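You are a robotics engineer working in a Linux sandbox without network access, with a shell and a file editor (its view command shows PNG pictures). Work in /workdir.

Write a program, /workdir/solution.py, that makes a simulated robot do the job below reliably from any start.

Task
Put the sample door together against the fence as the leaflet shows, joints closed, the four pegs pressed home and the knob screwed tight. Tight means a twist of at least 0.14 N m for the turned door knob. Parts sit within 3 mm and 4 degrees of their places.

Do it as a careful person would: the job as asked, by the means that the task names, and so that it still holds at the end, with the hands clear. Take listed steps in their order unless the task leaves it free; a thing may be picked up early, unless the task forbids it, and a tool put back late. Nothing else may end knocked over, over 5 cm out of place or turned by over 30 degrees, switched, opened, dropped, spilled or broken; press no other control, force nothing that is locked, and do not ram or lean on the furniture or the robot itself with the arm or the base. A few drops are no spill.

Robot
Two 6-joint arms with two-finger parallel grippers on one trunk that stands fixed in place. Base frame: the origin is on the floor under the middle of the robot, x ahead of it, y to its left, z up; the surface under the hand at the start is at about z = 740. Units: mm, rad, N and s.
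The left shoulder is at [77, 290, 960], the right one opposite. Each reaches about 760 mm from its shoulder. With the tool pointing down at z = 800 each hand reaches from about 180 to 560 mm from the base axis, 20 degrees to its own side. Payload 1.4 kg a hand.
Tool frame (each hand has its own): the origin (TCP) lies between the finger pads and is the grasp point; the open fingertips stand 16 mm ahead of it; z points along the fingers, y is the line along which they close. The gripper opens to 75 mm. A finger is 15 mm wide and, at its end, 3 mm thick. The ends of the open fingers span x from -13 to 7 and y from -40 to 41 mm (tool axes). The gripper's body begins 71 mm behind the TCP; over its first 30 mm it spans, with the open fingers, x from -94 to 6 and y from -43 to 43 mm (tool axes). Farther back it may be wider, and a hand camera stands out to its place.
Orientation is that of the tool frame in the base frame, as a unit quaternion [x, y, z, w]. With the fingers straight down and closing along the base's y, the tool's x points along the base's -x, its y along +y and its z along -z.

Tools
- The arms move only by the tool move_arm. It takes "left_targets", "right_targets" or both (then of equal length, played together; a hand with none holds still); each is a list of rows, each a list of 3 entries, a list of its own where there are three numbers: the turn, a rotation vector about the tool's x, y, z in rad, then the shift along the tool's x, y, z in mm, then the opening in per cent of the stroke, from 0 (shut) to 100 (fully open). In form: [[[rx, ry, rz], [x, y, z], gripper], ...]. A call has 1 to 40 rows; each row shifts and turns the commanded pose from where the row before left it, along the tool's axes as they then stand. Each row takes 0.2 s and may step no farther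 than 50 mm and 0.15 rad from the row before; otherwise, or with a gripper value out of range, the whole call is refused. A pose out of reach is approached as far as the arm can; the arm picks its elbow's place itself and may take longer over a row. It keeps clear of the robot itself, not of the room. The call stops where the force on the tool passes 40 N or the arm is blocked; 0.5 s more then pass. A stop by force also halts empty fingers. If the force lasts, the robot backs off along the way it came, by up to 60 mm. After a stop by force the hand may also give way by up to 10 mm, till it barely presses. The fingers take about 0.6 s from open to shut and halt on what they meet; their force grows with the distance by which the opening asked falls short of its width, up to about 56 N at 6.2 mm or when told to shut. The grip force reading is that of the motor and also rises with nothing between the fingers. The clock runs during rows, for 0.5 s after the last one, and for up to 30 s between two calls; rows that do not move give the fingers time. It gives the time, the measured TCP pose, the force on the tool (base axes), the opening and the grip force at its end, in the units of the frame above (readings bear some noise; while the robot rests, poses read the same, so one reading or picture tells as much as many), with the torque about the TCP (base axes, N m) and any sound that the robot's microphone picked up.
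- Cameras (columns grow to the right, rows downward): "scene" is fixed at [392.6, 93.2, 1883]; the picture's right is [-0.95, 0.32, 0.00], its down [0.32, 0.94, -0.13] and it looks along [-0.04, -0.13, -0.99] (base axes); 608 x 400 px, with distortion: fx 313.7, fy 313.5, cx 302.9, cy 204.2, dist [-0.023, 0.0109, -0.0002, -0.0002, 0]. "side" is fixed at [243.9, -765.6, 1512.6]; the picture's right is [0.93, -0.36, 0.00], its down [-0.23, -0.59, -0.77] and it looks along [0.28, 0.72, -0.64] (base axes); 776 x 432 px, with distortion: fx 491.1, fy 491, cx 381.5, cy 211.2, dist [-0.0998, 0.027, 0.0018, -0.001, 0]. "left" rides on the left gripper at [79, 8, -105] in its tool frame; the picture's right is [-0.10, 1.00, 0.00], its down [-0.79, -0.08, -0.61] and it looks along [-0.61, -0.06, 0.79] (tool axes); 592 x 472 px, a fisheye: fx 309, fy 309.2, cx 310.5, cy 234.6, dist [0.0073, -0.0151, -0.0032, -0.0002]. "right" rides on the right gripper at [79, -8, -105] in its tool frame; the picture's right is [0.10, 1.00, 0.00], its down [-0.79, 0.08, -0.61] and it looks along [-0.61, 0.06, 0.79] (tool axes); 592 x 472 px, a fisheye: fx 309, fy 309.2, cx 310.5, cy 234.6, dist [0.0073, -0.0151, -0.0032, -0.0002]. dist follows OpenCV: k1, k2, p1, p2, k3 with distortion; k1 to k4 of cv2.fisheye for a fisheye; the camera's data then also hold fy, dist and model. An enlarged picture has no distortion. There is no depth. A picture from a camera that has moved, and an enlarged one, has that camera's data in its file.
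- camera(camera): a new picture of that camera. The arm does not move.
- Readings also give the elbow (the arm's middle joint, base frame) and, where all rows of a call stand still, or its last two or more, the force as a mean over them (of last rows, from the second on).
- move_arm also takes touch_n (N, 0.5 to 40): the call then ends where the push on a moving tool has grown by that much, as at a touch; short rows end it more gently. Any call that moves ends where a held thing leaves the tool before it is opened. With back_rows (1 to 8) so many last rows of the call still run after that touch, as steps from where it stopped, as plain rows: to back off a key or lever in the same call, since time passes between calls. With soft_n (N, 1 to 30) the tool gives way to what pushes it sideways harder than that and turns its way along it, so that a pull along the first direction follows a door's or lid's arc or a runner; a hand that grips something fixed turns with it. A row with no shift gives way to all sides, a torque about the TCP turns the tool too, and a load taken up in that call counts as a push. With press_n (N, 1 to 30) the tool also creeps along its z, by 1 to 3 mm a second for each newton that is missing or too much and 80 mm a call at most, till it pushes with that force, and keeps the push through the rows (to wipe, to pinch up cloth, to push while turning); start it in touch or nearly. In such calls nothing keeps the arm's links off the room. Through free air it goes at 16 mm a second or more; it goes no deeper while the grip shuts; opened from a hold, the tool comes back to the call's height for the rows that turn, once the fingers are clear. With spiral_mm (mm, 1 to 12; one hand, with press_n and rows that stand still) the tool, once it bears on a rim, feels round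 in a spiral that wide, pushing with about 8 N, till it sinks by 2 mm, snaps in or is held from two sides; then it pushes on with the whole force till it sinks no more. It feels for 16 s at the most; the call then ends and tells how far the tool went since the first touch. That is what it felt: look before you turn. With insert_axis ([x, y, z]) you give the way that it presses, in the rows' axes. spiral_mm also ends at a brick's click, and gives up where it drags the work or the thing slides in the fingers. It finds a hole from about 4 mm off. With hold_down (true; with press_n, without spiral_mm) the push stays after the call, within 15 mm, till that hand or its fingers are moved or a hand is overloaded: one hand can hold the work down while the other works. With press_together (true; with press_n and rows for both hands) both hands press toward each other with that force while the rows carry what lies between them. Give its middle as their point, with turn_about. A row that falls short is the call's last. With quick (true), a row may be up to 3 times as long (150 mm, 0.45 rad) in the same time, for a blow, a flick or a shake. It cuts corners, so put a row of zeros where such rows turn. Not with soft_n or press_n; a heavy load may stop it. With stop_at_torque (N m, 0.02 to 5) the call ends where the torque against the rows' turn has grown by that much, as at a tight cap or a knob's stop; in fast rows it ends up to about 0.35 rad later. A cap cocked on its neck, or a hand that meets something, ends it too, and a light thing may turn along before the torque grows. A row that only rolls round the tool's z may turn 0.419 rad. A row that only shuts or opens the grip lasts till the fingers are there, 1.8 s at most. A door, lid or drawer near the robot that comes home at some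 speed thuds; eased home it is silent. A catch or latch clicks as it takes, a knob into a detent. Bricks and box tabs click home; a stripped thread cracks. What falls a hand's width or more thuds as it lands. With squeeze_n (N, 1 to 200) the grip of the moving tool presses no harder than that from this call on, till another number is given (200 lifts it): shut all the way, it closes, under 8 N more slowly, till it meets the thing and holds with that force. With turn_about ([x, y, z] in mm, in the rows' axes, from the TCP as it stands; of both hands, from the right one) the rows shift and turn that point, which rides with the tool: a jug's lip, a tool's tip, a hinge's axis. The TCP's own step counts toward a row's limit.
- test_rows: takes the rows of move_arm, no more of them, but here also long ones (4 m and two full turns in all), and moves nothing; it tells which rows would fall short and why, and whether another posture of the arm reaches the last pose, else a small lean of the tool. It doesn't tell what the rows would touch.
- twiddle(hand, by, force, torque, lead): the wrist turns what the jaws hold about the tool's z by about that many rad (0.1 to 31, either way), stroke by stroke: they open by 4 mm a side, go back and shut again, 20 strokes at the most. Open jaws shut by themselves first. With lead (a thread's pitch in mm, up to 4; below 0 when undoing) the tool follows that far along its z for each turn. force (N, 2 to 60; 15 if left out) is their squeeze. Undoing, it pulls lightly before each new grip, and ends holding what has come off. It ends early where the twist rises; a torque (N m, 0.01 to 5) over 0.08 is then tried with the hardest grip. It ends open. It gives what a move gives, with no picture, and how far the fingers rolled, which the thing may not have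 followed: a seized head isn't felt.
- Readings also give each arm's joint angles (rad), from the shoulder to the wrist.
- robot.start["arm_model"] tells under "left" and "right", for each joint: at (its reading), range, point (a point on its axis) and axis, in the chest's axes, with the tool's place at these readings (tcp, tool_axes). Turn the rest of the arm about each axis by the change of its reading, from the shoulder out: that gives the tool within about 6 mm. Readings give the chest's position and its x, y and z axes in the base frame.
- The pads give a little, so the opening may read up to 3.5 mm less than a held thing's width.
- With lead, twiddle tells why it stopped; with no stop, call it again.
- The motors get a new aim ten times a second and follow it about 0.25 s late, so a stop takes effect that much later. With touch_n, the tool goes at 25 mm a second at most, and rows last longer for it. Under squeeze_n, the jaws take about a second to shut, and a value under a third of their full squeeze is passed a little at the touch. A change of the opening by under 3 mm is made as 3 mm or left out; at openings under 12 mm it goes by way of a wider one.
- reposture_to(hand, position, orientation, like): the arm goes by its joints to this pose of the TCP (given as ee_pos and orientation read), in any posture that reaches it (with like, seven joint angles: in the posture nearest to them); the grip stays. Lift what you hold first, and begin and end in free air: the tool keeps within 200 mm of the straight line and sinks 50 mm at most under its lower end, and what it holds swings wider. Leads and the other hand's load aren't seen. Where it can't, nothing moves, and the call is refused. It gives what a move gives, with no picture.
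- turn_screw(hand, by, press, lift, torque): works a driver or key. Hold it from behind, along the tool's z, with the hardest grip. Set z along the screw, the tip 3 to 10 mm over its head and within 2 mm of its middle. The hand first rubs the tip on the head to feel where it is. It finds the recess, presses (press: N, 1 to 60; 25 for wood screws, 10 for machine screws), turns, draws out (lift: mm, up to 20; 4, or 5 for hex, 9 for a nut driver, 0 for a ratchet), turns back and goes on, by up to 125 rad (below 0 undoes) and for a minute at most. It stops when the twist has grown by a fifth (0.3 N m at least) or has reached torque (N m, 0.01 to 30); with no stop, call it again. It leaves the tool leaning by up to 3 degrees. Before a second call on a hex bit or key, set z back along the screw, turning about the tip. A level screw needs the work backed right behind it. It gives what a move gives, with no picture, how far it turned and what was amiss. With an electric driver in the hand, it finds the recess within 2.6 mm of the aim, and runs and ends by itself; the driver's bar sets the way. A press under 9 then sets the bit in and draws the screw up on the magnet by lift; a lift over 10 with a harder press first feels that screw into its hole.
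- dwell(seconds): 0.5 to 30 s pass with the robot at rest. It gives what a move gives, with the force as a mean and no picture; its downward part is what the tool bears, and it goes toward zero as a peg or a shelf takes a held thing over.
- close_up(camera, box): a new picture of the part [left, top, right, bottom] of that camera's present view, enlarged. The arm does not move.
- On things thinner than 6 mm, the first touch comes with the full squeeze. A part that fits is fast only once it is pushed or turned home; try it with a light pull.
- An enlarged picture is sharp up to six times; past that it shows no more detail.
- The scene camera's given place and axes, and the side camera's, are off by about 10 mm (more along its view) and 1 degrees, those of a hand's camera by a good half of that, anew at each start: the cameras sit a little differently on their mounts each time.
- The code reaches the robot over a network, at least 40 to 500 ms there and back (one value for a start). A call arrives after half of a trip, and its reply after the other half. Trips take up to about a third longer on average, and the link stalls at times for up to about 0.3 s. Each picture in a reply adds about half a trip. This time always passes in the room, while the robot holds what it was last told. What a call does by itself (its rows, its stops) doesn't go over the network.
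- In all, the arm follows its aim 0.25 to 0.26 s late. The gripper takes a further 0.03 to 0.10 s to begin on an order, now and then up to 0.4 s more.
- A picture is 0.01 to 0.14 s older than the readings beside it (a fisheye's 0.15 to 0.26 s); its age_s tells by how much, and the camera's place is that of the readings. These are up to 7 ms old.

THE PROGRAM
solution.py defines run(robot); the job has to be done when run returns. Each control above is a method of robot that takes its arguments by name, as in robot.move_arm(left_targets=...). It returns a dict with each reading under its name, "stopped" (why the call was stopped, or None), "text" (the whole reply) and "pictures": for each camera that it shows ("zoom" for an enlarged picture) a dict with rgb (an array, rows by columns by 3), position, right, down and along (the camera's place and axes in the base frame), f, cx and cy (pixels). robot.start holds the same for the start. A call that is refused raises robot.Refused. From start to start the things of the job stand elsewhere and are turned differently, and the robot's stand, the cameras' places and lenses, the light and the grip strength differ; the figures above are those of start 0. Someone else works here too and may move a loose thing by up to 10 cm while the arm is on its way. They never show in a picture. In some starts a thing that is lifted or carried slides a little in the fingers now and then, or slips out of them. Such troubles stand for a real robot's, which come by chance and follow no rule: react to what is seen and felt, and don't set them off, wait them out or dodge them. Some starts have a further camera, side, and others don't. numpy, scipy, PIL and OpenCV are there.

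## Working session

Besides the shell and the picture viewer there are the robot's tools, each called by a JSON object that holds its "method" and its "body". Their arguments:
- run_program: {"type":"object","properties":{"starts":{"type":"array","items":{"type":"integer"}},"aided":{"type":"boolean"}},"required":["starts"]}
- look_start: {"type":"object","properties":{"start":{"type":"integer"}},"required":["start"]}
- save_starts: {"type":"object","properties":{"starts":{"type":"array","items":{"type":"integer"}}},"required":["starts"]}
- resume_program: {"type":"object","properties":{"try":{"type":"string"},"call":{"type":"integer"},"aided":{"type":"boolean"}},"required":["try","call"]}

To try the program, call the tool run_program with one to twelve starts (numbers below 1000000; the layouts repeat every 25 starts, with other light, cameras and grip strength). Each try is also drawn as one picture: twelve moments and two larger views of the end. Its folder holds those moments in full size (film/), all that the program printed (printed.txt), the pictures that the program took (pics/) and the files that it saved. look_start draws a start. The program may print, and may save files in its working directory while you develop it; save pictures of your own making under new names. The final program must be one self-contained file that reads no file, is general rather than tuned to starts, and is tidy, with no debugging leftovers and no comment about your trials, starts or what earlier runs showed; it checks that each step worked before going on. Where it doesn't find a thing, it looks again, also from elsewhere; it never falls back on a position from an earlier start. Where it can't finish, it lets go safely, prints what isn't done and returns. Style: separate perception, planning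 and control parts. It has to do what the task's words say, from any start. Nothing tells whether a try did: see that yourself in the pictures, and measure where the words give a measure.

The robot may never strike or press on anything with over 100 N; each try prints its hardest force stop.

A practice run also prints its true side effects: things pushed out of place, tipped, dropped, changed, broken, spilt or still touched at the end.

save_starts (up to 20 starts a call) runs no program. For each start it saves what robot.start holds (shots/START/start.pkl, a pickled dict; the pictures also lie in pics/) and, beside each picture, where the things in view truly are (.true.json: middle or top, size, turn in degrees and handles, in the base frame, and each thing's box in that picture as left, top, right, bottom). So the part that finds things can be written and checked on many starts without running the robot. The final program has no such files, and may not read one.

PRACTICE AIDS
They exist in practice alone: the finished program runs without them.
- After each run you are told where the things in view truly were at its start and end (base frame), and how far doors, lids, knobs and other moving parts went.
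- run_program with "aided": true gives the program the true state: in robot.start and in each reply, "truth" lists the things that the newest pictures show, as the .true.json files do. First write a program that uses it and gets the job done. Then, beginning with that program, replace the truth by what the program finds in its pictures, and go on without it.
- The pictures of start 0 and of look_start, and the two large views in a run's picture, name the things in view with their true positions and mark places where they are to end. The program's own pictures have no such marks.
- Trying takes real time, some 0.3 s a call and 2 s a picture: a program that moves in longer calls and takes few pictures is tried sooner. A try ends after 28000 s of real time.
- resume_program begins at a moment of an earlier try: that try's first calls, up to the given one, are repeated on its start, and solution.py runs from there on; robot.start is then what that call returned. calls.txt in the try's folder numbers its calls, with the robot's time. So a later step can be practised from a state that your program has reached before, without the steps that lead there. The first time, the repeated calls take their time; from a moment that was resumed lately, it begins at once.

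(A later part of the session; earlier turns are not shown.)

```bash
cd /workdir && cat src/60_skills.py src/70_job.py
```

```text
# ----------------------------------------------------------------------------
# Control: handling the parts
# ----------------------------------------------------------------------------

PARKED = np.array([-1.05, 0.0, 1.8, 1.3, math.pi / 2, 0.0])
LOOKOUTS = ((-40, 90, 130, 0, 0.3), (-90, 130, 100, -1.2, 0.2), (-20, 250, 90, 0, 0.3), (-20, 380, 150, 0, 0.4),
            (-140, 380, 130, 0, 0), (-140, 200, 130, 0, 0), (-140, 20, 130, 0, 0))
COARSE = spread(1.5, 1.2, 1.3, 1.5)
NO_FORCE = np.zeros(3)
TIP = (0, 0, FINGERTIP)
HOVER = 3.5
TIGHT = 0.2
PITCH = 0.8


class Worker:
    """Picks, places and pushes parts with one hand at a time, while the other keeps out of the way."""

    def __init__(self, robot):
        self.robot = robot
        self.bench = Bench(robot)
        self.arms = [Arm(robot, side) for side in ("left", "right")]
        self.planner = Planner(self.arms, self.bench)
        for arm in self.arms:
            arm.calibration = Calibration(arm.chain, self.bench.frame)

    def lift_needed(self, arm, tool):
        """How far a tool pose has to rise till the fingers, and what they hold, clear everything on the kit."""
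        points = [carry(tool, finger_shape(0).corners)]
        if arm.held:
            points.append(carry(tool @ arm.hold, arm.held.shape.corners))
        tops = [carry(part.pose, part.shape.corners)[:, 2].max() + 14 for part in self.bench.parts]
        return max([TRAVEL_HEIGHT] + tops) - np.vstack(points)[:, 2].min()

    def rise(self, arm):
        height = self.lift_needed(arm, arm.tool)
        if height > 5:
            high = raised(arm.tool, height)
            if arm.calibration.margins(np.array([arm.tool, high])).min() > 0.01:
                arm.line(high, pace=10)
            else:
                arm.dip(-height, TIP)

    def park(self, arm):
        if not arm.parked:
            self.rise(arm)
            arm.swing(arm.calibration.tool(PARKED, arm.play), pace=40)
            arm.parked = True

    def survey(self):
        for arm in self.arms:
            self.park(arm)
        self.bench.survey()

    def look_out(self, arm, x, y, z, yaw, tilt):
        """Look at the arm's own side of the kit from high up. Gives the view."""
        side = 1 if arm.side == "left" else -1
        arm.swing(pointing(x, side * y, z, side * yaw, tilt))
        return self.bench.look(arm)[0]

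    def employ(self, arm):
        """Get a hand ready to move over the kit. The first time, it gets its bearings."""
        for other in self.arms:
            if other is not arm:
                self.park(other)
        arm.parked = False
        if arm.mount is None:
            arm.calibration = Calibration(arm.chain, self.bench.frame)
            for lookout in LOOKOUTS[:3]:
                self.look_out(arm, *lookout)
        self.rise(arm)

    def scout(self, kind):
        """Look for a missing part with the hands' cameras."""
        for arm, lookout in itertools.product(self.arms, LOOKOUTS):
            if self.bench.missing(kind):
                self.employ(arm)
                with contextlib.suppress(Trouble):
                    self.bench.find_missing([self.look_out(arm, *lookout)])

    def travel(self, arm, tool):
        """Go over a tool pose. A load that juts out toward the leaflet is drawn back first."""
        self.employ(arm)
        jutting = carry(arm.load, arm.held.shape.corners)[:, 0].max() - KIT_HALF[0] if arm.held else 0
        if jutting > 10:
            arm.line(shifted(arm.tool, x=-jutting), pace=20)
        arm.swing(raised(tool, max(self.lift_needed(arm, tool), 15)))

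    def reach_for(self, arm, part, tool):
        """Go over a tool pose, given in a part's frame, and look. Tells if the part lies as was thought."""
        planned = grip_frame(arm, part.kind, part.pose)
        self.travel(arm, planned @ tool)
        self.bench.inspect(arm, part)
        return np.all(np.abs(gap(planned, grip_frame(arm, part.kind, part.pose))) < spread(5, 5))

    def pick(self, arm, part, grip):
        """Shut the fingers on a part under the hand, and see how they hold it."""
        arm.set_opening(grip.opening)
        arm.line(raised(grip_frame(arm, part.kind, part.pose) @ grip.tool, 22))
        if self.bench.look(arm, part)[1].shares[part] < 0.25:
            raise Trouble(f"the {part.kind} has gone from under the hand")
        frame = grip_frame(arm, part.kind, part.pose)
        if grip.opening - grip.width < 12:
            arm.settle(raised(frame @ grip.tool, 20), spread(1, 1, 2, 1.5), TIP)
        arm.line(frame @ grip.tool, pace=5)
        arm.settle(frame @ grip.tool, COARSE if part.kind in FLAT_PARTS else spread(0.9, 3, 1, 1.2))
        if part.kind in ROUND_PARTS:
            part.pose = frame
        arm.set_opening(0)
        if not grip.width - 7 < arm.opening < grip.width + 3:
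            raise Trouble(f"the fingers missed the {part.kind}")
        self.bench.parts.remove(part)
        arm.held, arm.hold = part, clamped(part.kind, inverse(arm.tool) @ part.pose)
        part.doubt = spread(1.2, 1, 0.2, 0.6) if is_level(part) else spread(3, 6)
        self.bench.look(arm)
        part.doubt = np.maximum(part.doubt, spread(1.5, 1.5))

    def take(self, part, goal, aside=False):
        """Pick a part up in a grip that serves at its goal, and give the arm; or only put it aside.

        On the way it may be drawn nearer, or set down for a new grip.
        """
        for _ in range(10):
            plan = self.planner.fetch(part, goal, aside)
            if plan is None:
                self.draw_near(part, goal)
                continue
            arm, grip, final = plan
            if self.reach_for(arm, part, grip.tool):
                self.pick(arm, part, grip)
                if final:
                    return arm
                self.set_down(arm, goal, aside)
                if aside:
                    return None
        raise Trouble(f"the {part.kind} doesn't stay where it is seen")

    def draw_near(self, part, goal):
        plan = self.planner.drag(part, goal) if part.kind in ("board", "tongued stile") else None
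        if plan is None:
            raise Trouble(f"no hand can take the {part.kind}")
        self.shove(part, lambda: plan[1], plan[0])

    def set_down(self, arm, goal, aside=False):
        """Put the held part on a free piece of the mat."""
        self.rise(arm)
        self.bench.look(arm)
        plan = self.planner.stopover(arm.held, goal, aside, arm) or self.planner.stopover(arm.held, goal, False, arm)
        if plan is None:
            raise Trouble(f"there is no free place for the {arm.held.kind}")
        self.put(arm, lambda: plan[2], spread(3, 3, 1.5, 1.5))

    def holding_at(self, arm, place):
        """The tool's pose that has the held part at a place."""
        return grip_frame(arm, arm.held.kind, place) @ inverse(arm.hold)

    def carry_to(self, arm, aim):
        """Carry the held part to over its aim, and look from there."""
        self.travel(arm, self.holding_at(arm, aim()))
        self.bench.look(arm)
        if arm.held.kind in FLAT_PARTS:
            above = self.holding_at(arm, raised(aim(), THICKNESS + 6))
            arm.line(above)
            arm.settle(above, 2 * COARSE)
        arm.line(self.holding_at(arm, raised(aim(), HOVER + 2)), pace=6)

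    def line_up(self, arm, aim, tolerance, point=(0, 0, 0)):
        """Hold a point of the part just so over its aim that a dip will end there."""
        for _ in range(3):
            self.bench.look(arm)
            lever = carry(arm.hold, point)
            target = shifted(self.holding_at(arm, aim()), *(HOVER * arm.plunge(lever)))
            if arm.is_at(target, 1.3 * tolerance, lever, dipping=True):
                return
            arm.settle(target, tolerance, lever, dipping=True)

    def put(self, arm, aim, tolerance, point=(0, 0, 0)):
        """Set the held part down on the mat. The aim is a function, as every look may correct it."""
        self.carry_to(arm, aim)
        self.line_up(arm, aim, tolerance, point)
        for _ in range(3):
            if arm.load[2, 3] > 0.6:
                arm.dip(arm.load[2, 3] + 0.6, arm.hold[:3, 3])
        self.let_go(arm, 0.0)

    def let_go(self, arm, height):
        """Open the fingers on a part that stands at a height, or at its own if that is None, and see where it is."""
        part, place = arm.held, arm.load
        arm.held = None
        self.bench.parts.append(part)
        part.pose = flat(*place[:2, 3], yaw_of(place), place[2, 3] if height is None else height)
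        part.doubt = spread(0.3, 0.01, 2, 0.03) if height is None else level_doubt(1.5, 1)
        arm.set_opening(arm.opening + 2 + 2 * FINGER_ROOM)
        self.rise(arm)
        self.bench.look(arm, part)

    def shove(self, part, aim, side, force=0.0):
        """Slide a flat part over the mat to its aim, with the fingers against its +x or -x side."""
        back = flat(6 * side, 0)
        way = self.planner.way(part, pushers(part.kind, side), [part.pose @ back, aim()])
        if way is None:
            raise Trouble(f"no hand can push the {part.kind}")
        arm, grip = way
        if not self.reach_for(arm, part, back @ grip.tool):
            return
        arm.set_opening(grip.opening)
        start, place = part.pose @ back, aim()
        arm.line(start @ grip.tool, pace=6)
        arm.settle(start @ grip.tool, spread(1.2, 1, 1.3, 1.5), TIP)
        tool = shifted(grip.tool, y=-arm.error(start @ grip.tool, TIP)[:3] @ start[:3, 1])
        direction = -side * place[:3, 0]
        length = np.linalg.norm(gap(start, place)[:3])
        for way in [*np.arange(16, length - 4, 20), length]:
            target = blend(start, place, way / length) @ tool
            arm.line(target, 5, NO_FORCE)
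            short = arm.error(target, TIP)[:3] @ direction
            if short > 7:
                break
        if force:
            arm.line(shifted(target, *(direction * (1 - short))), 5, force * direction)
        reached = arm.tool @ inverse(tool)
        part.pose, part.doubt = flat(*reached[:2, 3], yaw_of(reached)), level_doubt(2.5, 2)
        self.bench.unsettle()
        arm.line(raised(part.pose @ back @ tool, 4), force=NO_FORCE)
        self.rise(arm)
        self.bench.look(arm, part)

    def steer(self, rail, side, place):
        """Swing a rail's free end sideways to where a pose has it, by shutting the fingers round its tenon."""
        way = self.planner.way(rail, tenon_grips(side), [place])
        if way is None:
            raise Trouble("no hand can reach the rail's tenon")
        arm, grip = way
        self.travel(arm, place @ grip.tool)
        arm.set_opening(grip.opening)
        arm.line(place @ grip.tool, pace=6)
        self.bench.look(arm)
        arm.settle(place @ grip.tool, np.r_[2, 0.5, spread(0, 1.5, 1.5, 2)[2:]], TIP)
        arm.set_opening(grip.width + 0.5)
        arm.set_opening(grip.opening)
        self.bench.unsettle()
        self.rise(arm)
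        self.bench.look(arm, rail)

    def seek(self, arm, aim):
        """Lower the held peg till it drops into its hole, or the knob till it drops over the stud."""
        self.carry_to(arm, aim)
        seeker = Seeker()
        for _ in range(12):
            self.line_up(arm, lambda: shifted(aim(), *seeker.best()), spread(0.4, 5, 1.2, 1.3))
            for _ in range(2):
                if gap(aim(), arm.load)[2] > -2.5:
                    arm.dip(gap(aim(), arm.load)[2] + 4, arm.hold[:3, 3])
            eye = self.bench.look(arm)[0].pose[:3, 3]
            foot, rim = arm.held.pose[:3, 3], aim()[:3, 3]
            if foot[2] < rim[2] - 2.2:
                return
            touching = eye + (foot - eye) * (eye[2] - rim[2]) / (eye[2] - foot[2])
            arm.hold = inverse(arm.tool) @ shifted(arm.load, *(touching - foot))
            seeker.missed((touching - rim)[:2])
            arm.dip(-HOVER, arm.hold[:3, 3])
        raise Trouble(f"the {arm.held.kind} doesn't find its seat")

    def press(self, arm, hole):
        """Press the held peg down its hole, harder as long as it doesn't go on."""
        force = 0.0
        while force < 17:
            height = arm.load[2, 3]
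            target = self.holding_at(arm, pose((*hole[:2, 3], max(height - 4, -1))))
            arm.line(target, 2, force * np.array([0.1, 0, -1]), arm.hold[:3, 3])
            if arm.load[2, 3] > height - 1.5:
                force += 4
                self.bench.look(arm)
        arm.relax()

    def start_thread(self, arm):
        """Turn the knob on the stud with a push, so that its thread takes."""
        arm.line(arm.tool, force=np.array([0, 0, -4]))
        arm.roll(1.7, np.array([0, 0, -8]))
        arm.relax()

    def tighten(self, arm, knob, grip):
        """Screw the knob on with the wrist, stroke by stroke. Gives the robot's reply."""
        target = grip_frame(arm, knob.kind, knob.pose) @ grip.tool
        self.travel(arm, target)
        arm.set_opening(grip.opening)
        arm.line(target, pace=5)
        self.bench.look(arm, knob)
        arm.settle(grip_frame(arm, knob.kind, knob.pose) @ grip.tool, spread(0.5, 5, 1.2, 1))
        reply = self.robot.twiddle(hand=arm.side, by=31, force=20, torque=TIGHT, lead=PITCH)
        arm.take_over(reply)
        arm.set_opening(grip.opening)
        knob.doubt = spread(1, 0.01, 3, 0.03)
        self.bench.unsettle()
        self.rise(arm)
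        self.bench.look(arm, knob)
        return reply

    def recover(self):
        """After trouble, get both hands empty and clear of the parts."""
        self.bench.stale = True
        for arm in (arm for arm in self.arms if not arm.parked):
            if arm.held and arm.is_shut:
                arm.held = None
            if arm.held:
                self.unload(arm)
            else:
                arm.relax()
                arm.set_opening(arm.opening + 10)
            self.rise(arm)

    def unload(self, arm):
        """Let go of a part safely: where it is if it stands on something, else on a free piece of the mat."""
        arm.relax()
        part = arm.held
        part.pose = arm.load
        clear = part.bottom - float(ground(self.bench.bodies, part.middle))
        if clear > 2:
            try:
                return self.set_down(arm, Goal([], usual_grips(part.kind)), aside=True)
            except Trouble:
                if not arm.held or arm.is_shut:
                    raise
            part.pose = arm.load
            arm.dip(part.bottom - float(ground(self.bench.bodies, part.middle)), arm.hold[:3, 3])
        return self.let_go(arm, None)

# ----------------------------------------------------------------------------
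# The job
# ----------------------------------------------------------------------------

TRIES = 8
PEG_HOME = 3.5


class Job:
    """Does whatever the bench shows to be next in the leaflet's order, till nothing is left."""

    def __init__(self, robot):
        self.worker = Worker(robot)
        self.bench = self.worker.bench
        self.door = Door(self.bench)
        self.tries = collections.Counter()
        self.pushes = collections.Counter()
        self.closed_at = None

    def next_step(self):
        """What isn't done yet, and the method with its arguments that does it; None when the door is finished."""
        filled, strays = self.door.filled(), self.door.strays()
        empty = next((slot for slot in SLOTS if slot not in filled), None)
        short = [slot for slot, part in filled.items() if self.is_short(slot, part)]
        usable = empty and not short and [part.kind for part in strays] == [empty.kind]
        if strays and (short or empty) and not usable:
            return f"clearing the {strays[0].kind} out of the way", self.clear, strays[0]
        if short:
            last = list(filled)[-1]
            slot = next((slot for slot in short if slot in RAILS and last is not TONGUED), last)
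            return f"pushing {slot.name} home", self.push_home, slot, filled[slot]
        if empty:
            crooked = self.crooked_rail(empty, filled)
            if crooked:
                return f"squaring the rails for {empty.name}", self.square, crooked, filled
            return f"laying {empty.name}", self.lay, empty
        for number, (slot, side) in enumerate(HOLES, 1):
            hole = functools.partial(self.door.hole, slot, side, filled[slot])
            if self.door.standing_at("peg", hole()) not in self.bench.fastened:
                return f"pressing peg {number} home", self.fit_peg, hole
        stud = functools.partial(self.door.stud, filled[TONGUED])
        if self.door.standing_at("knob", stud()) not in self.bench.fastened:
            return "screwing the knob tight", self.fit_knob, stud
        return None

    def is_short(self, slot, part):
        """Whether a part has yet to be pushed home. The door is closed by a firm push, and again if it has given since."""
        if slot is TONGUED and (self.closed_at is None or part.pose[0, 3] < self.closed_at - 0.9):
            return True
        return slot.lacking(part) > 2.5

    def crooked_rail(self, slot, filled):
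        """The rail whose rear tenon has to be set right before a slot's part can come in; None if both will do."""
        if slot not in (*BOARDS, TONGUED):
            return None
        outward = [(self.door.tenon(rail, filled[rail], -1)[1] - filled[GROOVED].pose[1, 3]) * side - HOLE_Y
                   for rail, side in zip(RAILS, both(1))]
        narrowest, widest, skew = (-1.2, 1.2, 2.5) if slot is TONGUED else (-2.5, 6, 3.5)
        if narrowest < sum(outward) < widest and abs(outward[1] - outward[0]) / 2 < skew:
            return None
        return RAILS[np.argmax(np.abs(outward))]

    def choose(self, kind, goal):
        """The loose part of a kind to take next: one that is in the way, else the nearest that a hand can take."""
        if not any(part.kind == kind for part in self.door.loose()):
            self.worker.survey()
            self.worker.scout(kind)
        strays = self.door.strays()
        parts = sorted((part for part in self.door.loose() if part.kind == kind),
                       key=lambda part: (part not in strays, not is_level(part), round(part.middle[0] / 20), -abs(part.middle[1])))
        if not parts:
            raise Trouble(f"no loose {kind} is to be seen")
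        return next((part for part in parts if len(parts) == 1 or self.worker.planner.fetch(part, goal)), parts[0])

    def clear(self, part):
        self.worker.take(part, Goal([], usual_grips(part.kind)), aside=True)

    def lay(self, slot, part=None):
        """Set a part down at the entry of its slot. One that has got stuck on its way in is drawn back first."""
        arm = self.worker.take(part or self.choose(slot.kind, slot.goal), slot.goal)
        inside = arm.load[0, 3] - slot.entry[0, 3]
        if part and inside > 2:
            arm.line(shifted(arm.tool, x=-inside, z=0.5), 4, NO_FORCE)
            self.bench.unsettle()
        self.pushes[slot] = 0
        tolerance = spread(1.5, 1.5, 1.2, 1) if slot in BOARDS else np.r_[1.5, 0.6, spread(0, 0.7, 1.2, 1)[2:]]
        point = (-slot.rear * 99, 1, 0) if slot in RAILS else (0, 0, 0)
        self.worker.put(arm, lambda: self.door.entry(slot), tolerance, point)

    def push_home(self, slot, part):
        if self.pushes[slot] >= 2 and slot.lacking(part) > 2.5:
            return self.lay(slot, part)
        force = 8.0 if slot is TONGUED or self.pushes[slot] else 3.0
        self.pushes[slot] += 1
        self.worker.shove(part, lambda: self.door.home(slot, part), slot.rear, force)
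        if slot.lacking(part) <= 2.5:
            self.pushes[slot] = 0
            if slot is TONGUED:
                self.closed_at = part.pose[0, 3]
        return None

    def square(self, slot, filled):
        rail = filled[slot]
        place = shifted(slot.place, x=-slot.lacking(rail), y=filled[GROOVED].pose[1, 3])
        self.worker.steer(rail, slot.rear, place)

    def fit_peg(self, hole):
        goal = Goal([hole(), raised(hole(), PEG_FOOT - THICKNESS)], usual_grips("peg"))
        standing = self.door.standing_at("peg", hole())
        peg = standing or self.choose("peg", goal)
        arm = self.worker.take(peg, goal)
        if not standing:
            self.worker.seek(arm, hole)
        self.worker.press(arm, hole())
        self.bench.unsettle()
        self.worker.let_go(arm, None)
        if self.door.standing_at("peg", hole()) is not peg or peg.pose[2, 3] > PEG_HOME:
            raise Trouble("the peg isn't home")
        self.bench.fastened.append(peg)

    def fit_knob(self, stud):
        goal = Goal([raised(stud(), -8)], round_grips("knob", (0,)))
        knob = self.door.standing_at("knob", stud())
        if knob is None:
            knob = self.choose("knob", goal)
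            arm = self.worker.take(knob, goal)
            self.worker.seek(arm, stud)
            self.worker.start_thread(arm)
            self.bench.unsettle()
            self.worker.let_go(arm, None)
        way = self.worker.planner.way(knob, goal.grips, [knob.pose])
        if way is None:
            raise Trouble("no hand can turn the knob")
        reply = self.worker.tighten(way[0], knob, way[1])
        print(reply["text"])
        if knob.pose[2, 3] < THICKNESS + 1:
            self.bench.fastened.append(knob)

    def advance(self):
        """Do the next step. Tells if there was none left."""
        if self.bench.stale:
            self.worker.survey()
        step = self.next_step()
        if step is None:
            return True
        self.task, method, *arguments = step
        self.tries[self.task] += 1
        method(*arguments)
        return False

    def run(self):
        self.task = "finding the parts"
        for _ in range(120):
            try:
                if self.advance():
                    self.worker.survey()
                    if self.next_step() is None:
                        print("The door is finished.")
                        return
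            except Trouble as trouble:
                print(f"While {self.task}: {trouble}.")
                self.tries["trouble"] += 0.4
                with contextlib.suppress(Trouble):
                    self.worker.recover()
            if max(self.tries.values(), default=0) > TRIES:
                break
        print(f"Not done: {self.task} and the steps after it.")
        with contextlib.suppress(Trouble):
            self.worker.recover()
            for arm in self.worker.arms:
                self.worker.park(arm)


def run(robot):
    Job(robot).run()
```

```bash
cd /workdir && cat dev/harness.py dev/lib.py dev/sol_full.py dev/ed.py build.py; cat /tmp/a.py; ls runs | tail -20
```

```text
"""dev: logging hooks. use: from harness import *; hook(robot)"""
import sys; sys.path.insert(0,'/workdir/dev')
import lib
from lib import *
import traceback,os
class G: n=0; K=None; truth=[]; f=None; robot=None; calls=0; t=0; pics=True; stop=None
def log(*a):
    if G.f is None: G.f=open('log.txt','w')
    print(f'[{G.calls}]',*a,file=G.f); G.f.flush()
def v(x,n=1): return '('+' '.join(f'{a:.{n}f}' for a in np.ravel(x))+')'
def ps(P): return v([*P[:3,3],np.degrees(yaw_of(P)),np.degrees(lean_of(P))])
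def ts(T): return v([*T[:3,3],np.degrees(heading(T)),np.degrees(np.arccos(np.clip(-T[2,2],-1,1)))])
def es(e): return v(np.r_[e[:3],np.degrees(e[3:])])
class Logged:
    def __init__(s,r): s._r=r; s.start=r.start; s.Refused=r.Refused
    def __getattr__(s,name):
        f=getattr(s._r,name)
        def call(**k):
            out=f(**k); G.calls+=1; G.t=out.get('t',G.t)
            if 'truth' in out and out.get('pictures'): G.truth=out['truth']
            opts={a:b for a,b in k.items() if 'targets' not in a}
            if out.get('stopped') or (name not in('camera','close_up') and opts): log(name,opts,'STOP:',out.get('stopped'),[(a,b) for a,b in out.items() if not any(a.startswith(p) for p in('left_','right_','chest','text','truth','pictures','stopped','left joints','right joints'))])
            elif any('sound' in a or 'reach' in a for a in out): log(name,[(a,b) for a,b in out.items() if 'sound' in a or 'reach' in a])
            return out
        return call
def truth_of(part):
    if G.K is None: return ''
    c=[t for t in G.truth if KINDS.get(t['name'])==part.kind]
    if not c: return 'T?'
    t=min(c,key=lambda t:np.linalg.norm(carry(inverse(G.K),t['centre'])-part.middle))
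    return 'T'+v([*(carry(inverse(G.K),t['centre'])-part.middle),wrap(np.radians(t['yaw']+(-90 if part.kind=='tongued stile' else 90)))*57.3,t['tilt']])
def trace(cls,name,show):
    f=getattr(cls,name)
    def g(self,*a,**k):
        n=G.calls
        try: r=f(self,*a,**k)
        except Trouble as e: log(name,'TROUBLE',e); raise
        s=show(self,r,G.calls-n,*a,**k)
        if s is not None: log(name,s)
        return r
    setattr(cls,name,g)
def show_look(b,r,n,arm,*unsure):
    view,fit=r; G.n+=1
    if G.pics: cv2.imwrite(f'v{G.n:03d}.jpg',draw(view,b.bodies+view.riders,1.5),[1,80])
    d=gap(arm.calibration.camera,view.pose); tool=view.pose@inverse(arm.mount); d=gap(arm.calibration.camera@inverse(arm.mount),tool)
    s=f'#{G.n} {arm.side[0]} {ts(tool)} sh {fit.share:.2f}/{fit.count} d{es(d)} n{n}'
    for p in list(unsure)+([arm.held] if arm.held else []): s+=f' | {p.kind[:7]} {ps(p.pose)} {fit.shares.get(p,-1):.2f}/{fit.counts.get(p,0)} {truth_of(p)}'
    low=[f'{p.kind[:5]}{v(p.pose[:2,3],0)}{fit.shares[p]:.2f}/{fit.counts[p]}' for p in b.parts if fit.counts[p]>100 and fit.shares[p]<.4]
    return s+(' LOW '+' '.join(low) if low else '')
RAW=[]
def door(w): log('DOOR',' '.join(f'{p.kind[:5]}{ps(p.pose)}{truth_of(p)}' for p in w.bench.parts if abs(p.pose[1,3])<140))
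def hook(robot):
    if 'truth' in robot.start:
        k=[t for t in robot.start['truth'] if 'kit' in t['name']]
        if k: G.K=flat(*k[0]['centre'][:2],0,757)
    trace(Bench,'look',show_look)
    trace(Bench,'survey',lambda b,r,n:' '.join(f'{p.kind[:7]}{ps(p.pose)}' for p in b.parts))
    trace(Bench,'inspect',lambda b,r,n,arm,p:f'{p.kind} {ps(p.pose)}')
    trace(Arm,'settle',lambda a,r,n,T,tol,point=(0,0,0),**k:f'{n}x left {es(a.error(T,point))}' if n else None)
    trace(Arm,'line',lambda a,r,n,T,*x,**k:f'{ts(T)} err {es(a.error(T))} F{v(a.reply[a.side+"_wrist_force"])}'+(f' load {ps(a.load)}' if a.held else '')+(f' f{v(x[1],0)}' if len(x)>1 and np.any(x[1]) else ''))
    trace(Arm,'dip',lambda a,r,n,d,p:f'{d:.1f} -> {ps(a.load) if a.held else ts(a.tool)}')
    trace(Arm,'roll',lambda a,r,n,d,p:f'{d:.1f} -> {ps(a.load) if a.held else ts(a.tool)}')
    trace(Arm,'swing',lambda a,r,n,T,*x,**k:f'{a.side[0]} {ts(T)} err {es(a.error(T))}')
    trace(Worker,'pick',lambda w,r,n,arm,p,g:f'{p.kind} opening {arm.opening} force {arm.reply[arm.side+"_gripper_force"]}')
    trace(Planner,'fetch',lambda w,r,n,p,*a:f'{p.kind} '+(f'{r[0].side} grip {ts(r[1].tool)} open {r[1].opening:.0f} final {r[2]}' if r else 'None'))
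    trace(Seeker,'missed',lambda s,r,n,o:f'{v(o,2)} next {v(s.best(),2)}')
    adv=Job.advance
    def advance(j):
        if not j.bench.stale:
            G.step=getattr(G,'step',0)+1; st=j.next_step(); checkpoint(j,f'{G.calls}'); log('=====',st and st[0],f't={G.t:.0f} real={time.time()-G.t0:.0f}')
            if G.stop and G.stop(j,st): raise KeyError('stop')
        return adv(j)
    Job.advance=advance; G.t0=time.time()
    G.robot=Logged(robot); return G.robot
def guarded(f,robot):
    t=time.time()
    try: f(hook(robot))
    except Exception: log(traceback.format_exc()); print(traceback.format_exc()[-900:])
    print('real %.0f s, cpu %.0f s, looks %d'%(time.time()-t,time.process_time(),G.n))

class _P(pickle.Pickler):
    def persistent_id(s,o): return 'robot' if isinstance(o,Logged) else None
class _U(pickle.Unpickler):
    def persistent_load(s,i): return G.robot
def checkpoint(w,name):
    with open(f'cp_{name}.pkl','wb') as f: _P(f).dump((w,G.calls,G.K,G.n))
    door(w)
def restore(path):
    w,G.calls,G.K,G.n=_U(open('/workdir/runs/'+path,'rb')).load(); return w
"""dev: load all src files into one namespace"""
import glob as _g
for _f in sorted(_g.glob('/workdir/src/*.py')): exec(compile(open(_f).read(),_f,'exec'))
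import pickle,json,sys,time
np.set_printoptions(precision=2,suppress=True,linewidth=200)
KINDS={'tongued stile':'tongued stile','grooved stile':'grooved stile','tenoned rail':'rail','tongued board':'board','walnut peg':'peg','turned door knob':'knob'}
def truth_things(s):
    T={}
    for f in _g.glob(f'/workdir/shots/{s%25}/pics/*.true.json'):
        for t in json.load(open(f))['things']: T[(t['name'],tuple(t['centre']))]=t
    return list(T.values())
def truth_world(things,K=None):
    if K is None:
        k=[t for t in things if 'kit' in t['name']][0]['centre']; K=flat(k[0],k[1],0,757)
    B=[Body('kit',np.eye(4))]
    for t in things:
        if t['name'] not in KINDS: continue
        kind=KINDS[t['name']]; sh=SHAPES[kind]; c=carry(inverse(K),t['centre'])
        yaw=np.radians(t['yaw']+(-90 if kind=='tongued stile' else 90)); R=rotation((0,0,yaw))
        if t['tilt']>2: R=rotation((0,-np.radians(t['tilt']),0))@R
        P=pose(c-R@sh.middle,R)
        if t['tilt']<=2: P[2,3]=t['foot_top_z'][0]-757
        B.append(Body(kind,P))
    return K,B
def start_of(s): return pickle.load(open(f'/workdir/shots/{s}/start.pkl','rb'))
def draw(view,bodies,scale=1,wanted=None):
    wanted=wanted or [b for b in bodies if b.kind!='palm']
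    e=Edges(view,bodies,wanted); P=e.points(bodies); g,off,there=e.match(view,P,2)
    im=cv2.resize(np.clip(view.rgb[...,::-1],0,255).astype(np.uint8),None,fx=scale,fy=scale,interpolation=cv2.INTER_CUBIC)
    for u,o,t in zip(view.pixels(P),off,there):
        cv2.circle(im,tuple(np.round(((u+.5)*scale-.5)*16).astype(int)),11,(0,255,0) if t and abs(o)<.8 else (0,0,255),-1,cv2.LINE_AA,4)
    return im
def tool_of(st,h): return pose(st[h+'_ee_pos'],Rotation.from_quat(st[h+'_orientation']).as_matrix())
def classes(v):
    col={PINE:(150,230,240),CEDAR:(40,60,230),WALNUT:(200,0,200),FELT:(200,120,0),BLACK:(0,0,0),STEEL:(128,128,128),UNKNOWN:(128,128,128),TABLE:(255,255,255),DESK_MAT:(0,120,0)}
    return sum(v.belief[m][...,None]*np.array(c) for m,c in col.items()).clip(0,255).astype(np.uint8)
import sys; sys.path.insert(0,'/workdir/dev')
from harness import *
def run(robot): guarded(lambda r: Job(r).run(), robot)
def sub(f,a,b,n=1):
    f='/workdir/'+f; s=open(f).read(); assert s.count(a)>=1,(f,a); open(f,'w').write(s.replace(a,b) if n==0 else s.replace(a,b,n))
def between(f,a,b,new):
    f='/workdir/'+f; s=open(f).read(); i=s.index(a); j=s.index(b,i) if b else len(s); open(f,'w').write(s[:i]+new+s[j:])
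import glob,sys
out=''.join(open(f).read() for f in sorted(glob.glob('/workdir/src/*.py')))
open(sys.argv[1] if len(sys.argv)>1 else '/workdir/solution.py','w').write(out)
import sys; sys.path.insert(0,'/workdir/dev')
from harness import *
class R: pass
def sh(p): return 'None' if p is None else f'{p[0].side[0]}{np.degrees(np.arccos(-p[1].tool[2,2])):.0f}'+('' if p[1].opening-p[1].width>15 else f'r{(p[1].opening-p[1].width)/2:.0f}')
for s in map(int,sys.argv[1:]) if len(sys.argv)>1 else range(25):
    r=R(); r.start=start_of(s); j=Job(r); w=j.worker; K,B=truth_world(truth_things(s)); out=''
    for a in w.arms: a.calibration=Calibration(a.chain,K)
    for b in B[1:]:
        b.doubt=level_doubt(1,1)
        if lean_of(b.pose)>.03:
            o=resting(b.kind,*b.middle[:2],yaw_of(b.pose),B[:1]); b.pose,b.doubt=o.pose,spread(4,3,4,9)
        if b.kind=='grooved stile': b.pose=flat(112,0)
    w.bench.parts=B[1:]; t=time.time()
    def fetch(p,goal,aside=False):
        global out
        for _ in range(4):
            pl=w.planner.fetch(p,goal,aside)
            if pl is None:
                d=w.planner.drag(p,goal) if p.kind in('board','tongued stile') else None
                if d is None: out+='[FAIL]'; return
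                out+='D'+sh(w.planner.way(p,pushers(p.kind,d[0]),[p.pose@flat(6*d[0],0),d[1]]))+'>'; p.pose=d[1]; continue
            out+=sh(pl)
            if pl[2]: return
            a=pl[0]; a.hold=clamped(p.kind,inverse(grip_frame(a,p.kind,p.pose)@pl[1].tool)@(p.pose if p.kind in FLAT_PARTS else grip_frame(a,p.kind,p.pose))); a.opening=pl[1].width
            so=w.planner.stopover(p,goal,aside,a) or w.planner.stopover(p,goal,False,a)
            if so is None: out+='[NOSTOP]'; return
            p.pose,p.doubt=so[2],level_doubt(1,1); out+='S'+v([*p.pose[:2,3],yaw_of(p.pose)*57.3],0)
            if aside: return
        out+='[LOOP]'
    for _ in range(30):
        st=j.next_step()
        if st is None: break
        name,m,*a=st; out+=' '
        if m==j.clear: out+='C:'; fetch(a[0],Goal([],usual_grips(a[0].kind)),True)
        elif m==j.lay and not any(q.kind==a[0].kind for q in j.door.loose()): w.bench.parts.append(Body(a[0].kind,a[0].entry,level_doubt(1,1))); out+='?'
        elif m==j.fit_knob and not w.bench.of_kind('knob'): break
        elif m==j.fit_peg and not any(q.kind=='peg' for q in j.door.loose()): w.bench.parts.append(Body('peg',flat(5,-375,0,2),level_doubt(1,1)))
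        elif m==j.lay:
            p=j.choose(a[0].kind,a[0].goal); out+=p.kind[0].upper()+':'; fetch(p,a[0].goal); p.pose,p.doubt=a[0].entry,level_doubt(1,1)
        elif m==j.push_home:
            sl,p=a; out+='p'+sh(w.planner.way(p,pushers(p.kind,sl.rear),[p.pose@flat(6*sl.rear,0),sl.place]))[:4]; p.pose=sl.place
            if sl is TONGUED: j.closed_at=-70
            if sl is BOARDS[3]: out+=' sq'+''.join(sh(w.planner.way(j.door.filled()[q],tenon_grips(q.rear),[q.place]))[:3] for q in RAILS)
        elif m==j.fit_peg:
            h=a[0](); g=Goal([h,raised(h,-16)],usual_grips('peg')); p=j.choose('peg',g); out+='P:'; fetch(p,g); p.pose=raised(h,-16); w.bench.fastened.append(p)
        elif m==j.fit_knob:
            h=a[0](); g=Goal([raised(h,-8)],round_grips('knob',(0,))); p=j.choose('knob',g); out+='K:'; fetch(p,g); p.pose=raised(h,-11); w.bench.fastened.append(p)
        else: out+=name; break
    print(s,v(K[:2,3],0),out,'%.0fs'%(time.time()-t),flush=True)
012_start8
013_start11
014_start11
015_start11
016_start11
017_start11
018_start11
019_start11
020_start9
021_start14
021_start3
021_start9
022_start14
022_start3
022_start9
023_start3
024_start14
025_start11
025_start3
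025_start9
```

```bash
cd /workdir && grep -n '=====' runs/025_start9/log.txt | cut -c1-120; sed -n '/\[655\] =====/,$p' runs/025_start9/log.txt | cut -c1-260 | head -70
```

```text
34:[37] ===== pushing the right rail home t=72 real=118
46:[47] ===== laying the left rail t=90 real=147
96:[96] ===== pushing the left rail home t=186 real=301
108:[106] ===== laying board 1 t=205 real=331
135:[139] ===== pushing board 1 home t=254 real=411
155:[157] ===== laying board 2 t=289 real=481
178:[177] ===== pushing board 2 home t=324 real=536
196:[193] ===== laying board 3 t=356 real=598
220:[215] ===== pushing board 3 home t=396 real=664
236:[229] ===== laying board 4 t=424 real=714
290:[279] ===== pushing board 4 home t=513 real=858
305:[293] ===== squaring the rails for the tongued stile t=540 real=901
313:[302] ===== laying the tongued stile t=553 real=916
338:[325] ===== pushing the tongued stile home t=597 real=994
351:[338] ===== pressing peg 1 home t=620 real=1031
444:[448] ===== pressing peg 2 home t=771 real=1382
508:[518] ===== pushing the tongued stile home t=874 real=1593
519:[527] ===== pressing peg 3 home t=890 real=1616
571:[589] ===== pressing peg 4 home t=976 real=1812
622:[655] ===== screwing the knob tight t=1059 real=1991
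[655] ===== screwing the knob tight t=1059 real=1991
[655] fetch knob right grip (0.0 0.0 28.0 60.0 0.0) open 47 final True
[656] swing r (-53.3 -351.4 67.2 48.7 0.0) err (1.2 -1.8 0.6 -0.3 -0.3 -0.1)
[657] look #177 r (-53.3 -350.0 67.4 48.7 0.3) sh 0.80/485 d(1.2 -0.4 0.8 -0.0 -0.3 -0.0) n1 | knob (-53.5 -351.3 0.0 -0.0 0.0) 0.79/57 T(0.5 0.3 -0.0 -151.0 0.0)
[657] inspect knob (-53.5 -351.3 0.0 -0.0 0.0)
[659] line (-53.5 -351.3 50.0 48.7 0.0) err (-1.3 0.0 0.2 0.1 0.3 0.0) F(0.4 0.5 1.3)
[660] look #178 r (-53.3 -351.0 49.5 48.7 0.0) sh 0.79/452 d(-1.0 0.3 -0.4 0.1 0.2 0.0) n1 | knob (-53.5 -351.2 0.0 -0.0 0.0) 0.80/59 T(0.5 0.2 -0.0 -151.0 0.0)
[661] line (-53.5 -351.2 28.0 48.7 0.0) err (-1.4 -0.3 0.0 -0.0 0.5 -0.1) F(0.3 0.3 1.4)
[662] settle 1x left (-0.7 -0.7 -0.3 0.1 0.6 1.2)
[664] look #179 r (-53.0 -351.4 28.5 46.9 0.7) sh 0.76/348 d(0.0 -0.4 -0.1 0.0 -0.0 -0.1) n1 | knob (-53.2 -351.6 -0.1 -11.4 0.6) 0.61/54 T(0.3 0.5 0.1 -151.0 0.0)
[664] pick knob opening 29.6 force 59.3
[665] line (-53.0 -351.4 79.9 46.9 0.7) err (-0.4 -0.0 0.8 -0.1 0.0 -0.1) F(-0.7 -0.5 -1.3) load (-52.8 -351.6 50.5 -11.4 0.6)
[666] swing r (-70.1 1.2 79.8 93.6 0.1) err (-2.5 2.7 -2.0 -0.2 0.5 0.4)
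[667] look #180 r (-66.8 -1.8 82.7 93.3 0.7) sh 0.57/1514 d(0.9 -0.3 0.9 0.1 -0.1 0.0) n1 | knob (-66.9 -2.0 54.1 35.0 0.6) 0.73/51 T(0.1 1.1 -0.1 -105.0 0.0) LOW board(6 1)0.25/270
[668] line (-70.2 1.3 63.1 93.6 0.1) err (-1.8 0.7 -1.1 -0.2 0.2 0.2) F(-0.1 -0.3 1.4) load (-68.7 0.3 35.7 35.1 0.3)
[669] look #181 r (-68.9 0.1 63.9 93.4 0.2) sh 0.67/1104 d(-0.6 -0.4 -0.3 -0.1 0.2 0.0) n1 | knob (-69.4 -0.2 35.3 35.1 0.2) 0.73/51 T(0.4 1.2 -0.3 -105.0 0.0) LOW board(5 1)0.35/211
[672] settle 3x left (-0.2 0.5 0.0 -0.6 -0.8 -2.6)
[673] look #182 r (-68.5 1.9 61.7 96.3 0.9) sh 0.67/1156 d(0.2 0.4 0.7 0.1 -0.1 0.0) n1 | knob (-69.3 1.8 33.2 38.0 1.0) 0.67/52 T(0.1 0.4 -0.2 -102.0 1.0) LOW board(5 1)0.30/246
[674] dip 8.2 -> (-70.7 0.3 27.4 37.9 1.3)
[675] dip 2.3 -> (-70.7 0.3 27.3 37.9 1.3)
[676] look #183 r (-70.1 0.6 55.3 96.3 1.2) sh 0.69/1096 d(-0.4 -0.0 -0.6 -0.1 0.1 0.1) n1 | knob (-71.2 0.2 26.7 37.9 1.4) 0.71/51 T(0.9 0.8 -0.7 -102.0 1.0) LOW board(5 1)0.31/221
[677] line (-70.1 0.6 55.3 96.3 1.2) err (-0.5 -0.7 0.1 -0.2 0.2 -0.0) F(2.2 1.4 -0.3) load (-70.6 1.0 26.6 38.0 1.2)
[678] roll 1.7 -> (-112.0 45.1 22.5 -58.4 0.6)
[681] line (-110.4 43.6 81.1 -0.3 0.6) err (-1.4 0.7 -0.1 -0.1 0.2 0.1) F(-0.7 -0.3 -1.3)
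[682] look TROUBLE the kit doesn't show as expected in the right camera
[685] swing r (-332.0 -477.7 231.0 -57.1 5.6) err (-0.2 -0.1 -0.8 0.2 -0.5 -0.1)
[689] survey peg(107.3 -109.7 2.2 16.0 0.0) peg(107.4 110.8 1.8 -21.4 0.0) peg(-61.8 -108.1 0.4 22.5 0.0) peg(-62.1 113.8 1.1 44.4 0.0) knob(-109.3 42.0 24.5 -58.6 0.0) grooved(-108.7 40.9 0.0 169.0 0.0) tongued(71.2 1.5 0.0 169.0 0.0) rail(2.0 130.7 0.0 -12.6
[689] fetch knob left grip (-1.3 0.0 27.9 -0.0 10.0) open 47 final False
[690] swing l (-110.3 42.8 83.4 -40.1 10.0) err (0.2 -1.7 -0.5 0.5 -0.6 -0.4)
[691] look #184 l (-111.0 43.7 84.0 -39.9 9.9) sh 0.58/1603 d(-0.6 -0.9 0.2 -0.0 -0.0 -0.2) n1 | knob (-110.3 41.5 23.1 -58.6 0.0) 0.84/61 T(1.3 -0.5 -0.1 161.0 0.0) LOW tongu(71 2)0.30/370
[691] inspect knob (-110.3 41.5 23.1 -58.6 0.0)
[693] line (-111.3 42.3 73.0 -40.2 10.0) err (-1.4 -0.6 0.3 -0.5 0.4 0.0) F(0.9 -0.3 1.4)
[694] look #185 l (-109.8 43.4 72.9 -40.1 10.0) sh 0.59/1523 d(0.1 0.5 0.2 0.1 -0.0 0.1) n1 | knob (-110.3 41.5 23.0 -58.7 0.0) 0.76/62 T(1.3 -0.5 -0.0 161.0 0.0) LOW tongu(71 1)0.30/344
[695] line (-111.3 42.3 50.9 -40.2 10.0) err (-1.6 0.3 -0.0 -0.4 0.3 -0.2) F(0.1 0.3 1.5)
[696] settle 1x left (0.3 -0.9 0.3 -0.6 -0.1 -1.1)
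[698] look #186 l (-112.1 43.3 50.1 -39.1 9.5) sh 0.60/1176 d(-0.4 0.2 -0.6 0.1 0.0 -0.0) n1 | knob (-109.8 41.3 22.5 -40.3 0.5) 0.72/54 T(0.9 -0.2 0.5 161.0 0.0) LOW tongu(71 1)0.26/204
[698] pick knob opening 29.6 force 59.9
[699] line (-112.1 43.3 78.9 -39.1 9.5) err (2.0 -2.6 18.7 -1.0 -1.0 0.0) F(0.8 -0.1 -7.8) load (-112.3 44.4 32.5 -40.3 1.6)
[700] look #187 l (-112.9 41.8 50.8 -38.6 9.6) sh 0.42/1213 d(1.2 -4.1 -9.4 -0.2 -1.7 0.4) n1 | knob (-110.3 40.2 23.2 -39.9 1.4) 0.75/53 T(-0.5 3.1 8.8 161.0 1.0) LOW tongu(73 -0)0.20/210
[701] line (-112.9 41.8 79.0 -38.6 9.6) err (2.9 -2.3 17.9 -0.9 -1.3 0.0) F(0.5 0.4 -7.9) load (-113.8 42.9 33.5 -39.9 1.9)
[702] swing l (-122.8 211.2 78.8 -18.7 9.4) err (6.7 -2.4 11.1 -1.4 -1.6 0.6)
[703] look TROUBLE the kit doesn't show as expected in the left camera
[705] line (-128.7 216.6 79.4 -19.2 7.6) err (-0.4 -2.1 10.2 -0.7 0.1 -0.1) F(0.3 -0.3 -7.4) load (-126.1 218.9 41.5 -20.3 3.4)
[706] look TROUBLE the kit doesn't show as expected in the left camera
[707] dip 40.9 -> (-132.9 220.9 20.3 -20.4 6.2)
[709] line (-139.4 222.5 78.5 -19.4 2.8) err (-0.8 -0.3 -1.2 0.0 0.1 -0.0) F(-0.9 0.4 -1.6)
[710] look TROUBLE the kit doesn't show as expected in the left camera
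[711] swing l (-335.1 536.4 228.7 59.0 3.0) err (1.3 0.3 -0.7 0.1 -0.0 -0.1)
[715] survey peg(107.3 -109.7 2.2 16.0 0.0) peg(107.5 110.7 1.8 -21.4 0.0) peg(-61.8 -108.1 0.4 22.5 0.0) peg(-62.0 114.1 1.1 44.4 0.0) grooved(-18.9 73.3 -0.0 127.8 0.0) rail(-166.8 88.7 -4.4 126.9 10.5) rail(13.5 215.1 -0.0 -53.0 0.0) board(-38.9 102.1 0.0 -
[715] fetch board None
[719] survey peg(107.3 -109.7 2.2 16.0 0.0) peg(107.5 110.7 1.8 -21.4 0.0) peg(-61.8 -108.1 0.4 22.5 0.0) peg(-62.0 114.1 1.1 44.4 0.0) grooved(-18.9 73.3 -0.0 127.8 0.0) rail(-165.1 86.6 -3.9 127.0 9.4) rail(13.5 215.1 -0.0 -53.0 0.0) board(-38.9 102.1 0.0 -5
[719] fetch board None
[723] survey peg(107.3 -109.7 2.2 16.0 0.0) peg(107.5 110.7 1.8 -21.4 0.0) peg(-61.8 -108.1 0.4 22.5 0.0) peg(-62.0 114.1 1.1 44.4 0.0) grooved(-18.9 73.3 -0.0 127.8 0.0) rail(-165.1 86.6 -3.9 127.0 9.4) rail(13.5 215.1 -0.0 -53.0 0.0) board(-38.9 102.1 0.0 -5
[723] fetch board None
[727] survey peg(107.3 -109.7 2.2 16.0 0.0) peg(107.5 110.7 1.8 -21.4 0.0) peg(-61.8 -108.1 0.4 22.5 0.0) peg(-62.0 114.1 1.1 44.4 0.0) grooved(-18.9 73.3 -0.0 127.8 0.0) rail(-165.1 86.6 -3.9 127.0 9.4) rail(13.5 215.1 -0.0 -53.0 0.0) board(-38.9 102.1 0.0 -5
[727] fetch board None
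[731] survey peg(107.3 -109.7 2.2 16.0 0.0) peg(107.5 110.7 1.8 -21.4 0.0) peg(-61.8 -108.1 0.4 22.5 0.0) peg(-62.0 114.1 1.1 44.4 0.0) grooved(-18.9 73.3 -0.0 127.8 0.0) rail(-165.1 86.6 -3.9 127.0 9.4) rail(13.5 215.1 -0.0 -53.0 0.0) board(-38.9 102.1 0.0 -5
[731] fetch board None
[735] survey peg(107.3 -109.7 2.2 16.0 0.0) peg(107.5 110.7 1.8 -21.4 0.0) peg(-61.8 -108.1 0.4 22.5 0.0) peg(-62.0 114.1 1.1 44.4 0.0) grooved(-18.9 73.3 -0.0 127.8 0.0) rail(-165.1 86.6 -3.9 127.0 9.4) rail(13.5 215.1 -0.0 -53.0 0.0) board(-38.9 102.1 0.0 -5
[735] fetch board None
[739] survey peg(107.3 -109.7 2.2 16.0 0.0) peg(107.5 110.7 1.8 -21.4 0.0) peg(-61.8 -108.1 0.4 22.5 0.0) peg(-62.0 114.1 1.1 44.4 0.0) grooved(-18.9 73.3 -0.0 127.8 0.0) rail(-165.1 86.6 -3.9 127.0 9.4) rail(13.5 215.1 -0.0 -53.0 0.0) board(-38.9 102.1 0.0 -5
[739] fetch board None
[743] survey peg(107.3 -109.7 2.2 16.0 0.0) peg(107.5 110.7 1.8 -21.4 0.0) peg(-61.8 -108.1 0.4 22.5 0.0) peg(-62.0 114.1 1.1 44.4 0.0) grooved(-18.9 73.3 -0.0 127.8 0.0) rail(-165.1 86.6 -3.9 127.0 9.4) rail(13.5 215.1 -0.0 -53.0 0.0) board(-38.9 102.1 0.0 -5
[743] fetch board None
[747] survey peg(107.3 -109.7 2.2 16.0 0.0) peg(107.5 110.7 1.8 -21.4 0.0) peg(-61.8 -108.1 0.4 22.5 0.0) peg(-62.0 114.1 1.1 44.4 0.0) grooved(-18.9 73.3 -0.0 127.8 0.0) rail(-165.1 86.6 -3.9 127.0 9.4) rail(13.5 215.1 -0.0 -53.0 0.0) board(-38.9 102.1 0.0 -5
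[747] fetch board None
```

View /workdir/start0/pics/000_scene.png

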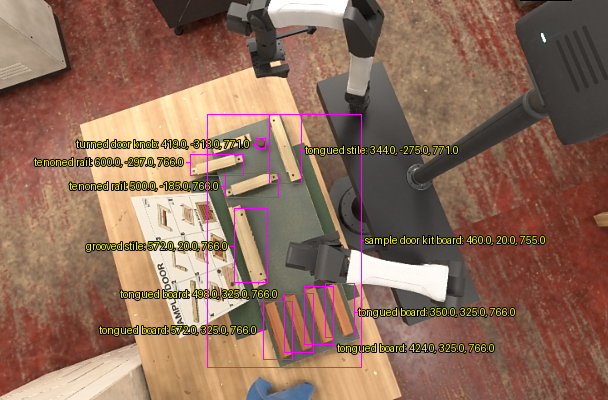

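```bash
cd /workdir && for d in runs/02[0-4]*; do echo "== $d"; ls $d | grep -v jpg | tr '\n' ' '; echo; grep -n -i 'twiddle' $d/log.txt $d/calls.txt 2>/dev/null | cut -c1-600 | head -8; done
```

```text
== runs/020_start9
calls.txt cp_board-33.pkl cp_board3.pkl cp_board39.pkl cp_board75.pkl cp_rails.pkl film film.png log.txt pics printed.txt solution.py 
== runs/021_start14
calls.txt cp_board-33.pkl cp_board3.pkl cp_board39.pkl cp_board75.pkl cp_rails.pkl film film.png log.txt pics printed.txt raw.pkl solution.py 
== runs/021_start3
calls.txt cp_rails.pkl film film.png log.txt pics printed.txt raw.pkl solution.py 
== runs/021_start9
calls.txt cp_board-33.pkl cp_board3.pkl cp_board39.pkl cp_board75.pkl cp_rails.pkl film film.png log.txt pics printed.txt raw.pkl solution.py 
== runs/022_start14
calls.txt cp_knob_on.pkl cp_knob_over.pkl film film.png log.txt pics printed.txt raw.pkl solution.py 
runs/022_start14/log.txt:36:[37] twiddle {'hand': 'right', 'by': 12, 'force': 15, 'torque': 0.2, 'lead': 1.0} STOP: the grip shut on nothing [('t', 115.1), ('heard', 'thud'), ('fingers rolled', 1.745), ('strokes', 2)]
runs/022_start14/log.txt:37:[37] twiddle (-115.7 -297.6 53.1 83.1 4.6) held (-117.9 -296.6 24.6 83.3 4.2) F (-0.3 0.2 0.2) M (-0.06 0.04 0.00) w 0.0 t 115.1
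runs/022_start14/log.txt:39:[39] twiddle {'hand': 'right', 'by': 12, 'force': 15, 'torque': 0.2, 'lead': 1.0} STOP: the jaws are shut, and hold nothing [('t', 118.8), ('fingers rolled', 0.0), ('strokes', 0)]
runs/022_start14/log.txt:40:[39] twiddle (-114.8 -294.5 53.2 83.5 4.2) held  F (0.6 1.0 0.6) M (0.00 -0.01 -0.02) w 0.0 t 118.8
runs/022_start14/log.txt:42:[41] twiddle {'hand': 'right', 'by': 12, 'force': 15, 'torque': 0.2, 'lead': 1.0} STOP: the jaws are shut, and hold nothing [('t', 122.3), ('fingers rolled', 0.0), ('strokes', 0)]
runs/022_start14/log.txt:43:[41] twiddle (-114.9 -294.4 53.0 83.5 4.2) held  F (0.0 -0.2 0.6) M (-0.02 0.05 0.01) w 0.0 t 122.3
runs/022_start14/calls.txt:37:37 115.1 s twiddle
runs/022_start14/calls.txt:39:39 118.8 s twiddle
== runs/022_start3
calls.txt cp_peg_in.pkl cp_peg_over.pkl cp_peg_up.pkl film film.png log.txt pics printed.txt raw.pkl solution.py 
== runs/022_start9
calls.txt film film.png log.txt pics printed.txt raw.pkl solution.py 
== runs/023_start3
calls.txt cp_peg_in.pkl film film.png log.txt pics printed.txt raw.pkl solution.py 
== runs/024_start14
calls.txt cp_knob_on.pkl cp_knob_turned.pkl film film.png log.txt pics printed.txt raw.pkl solution.py 
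```

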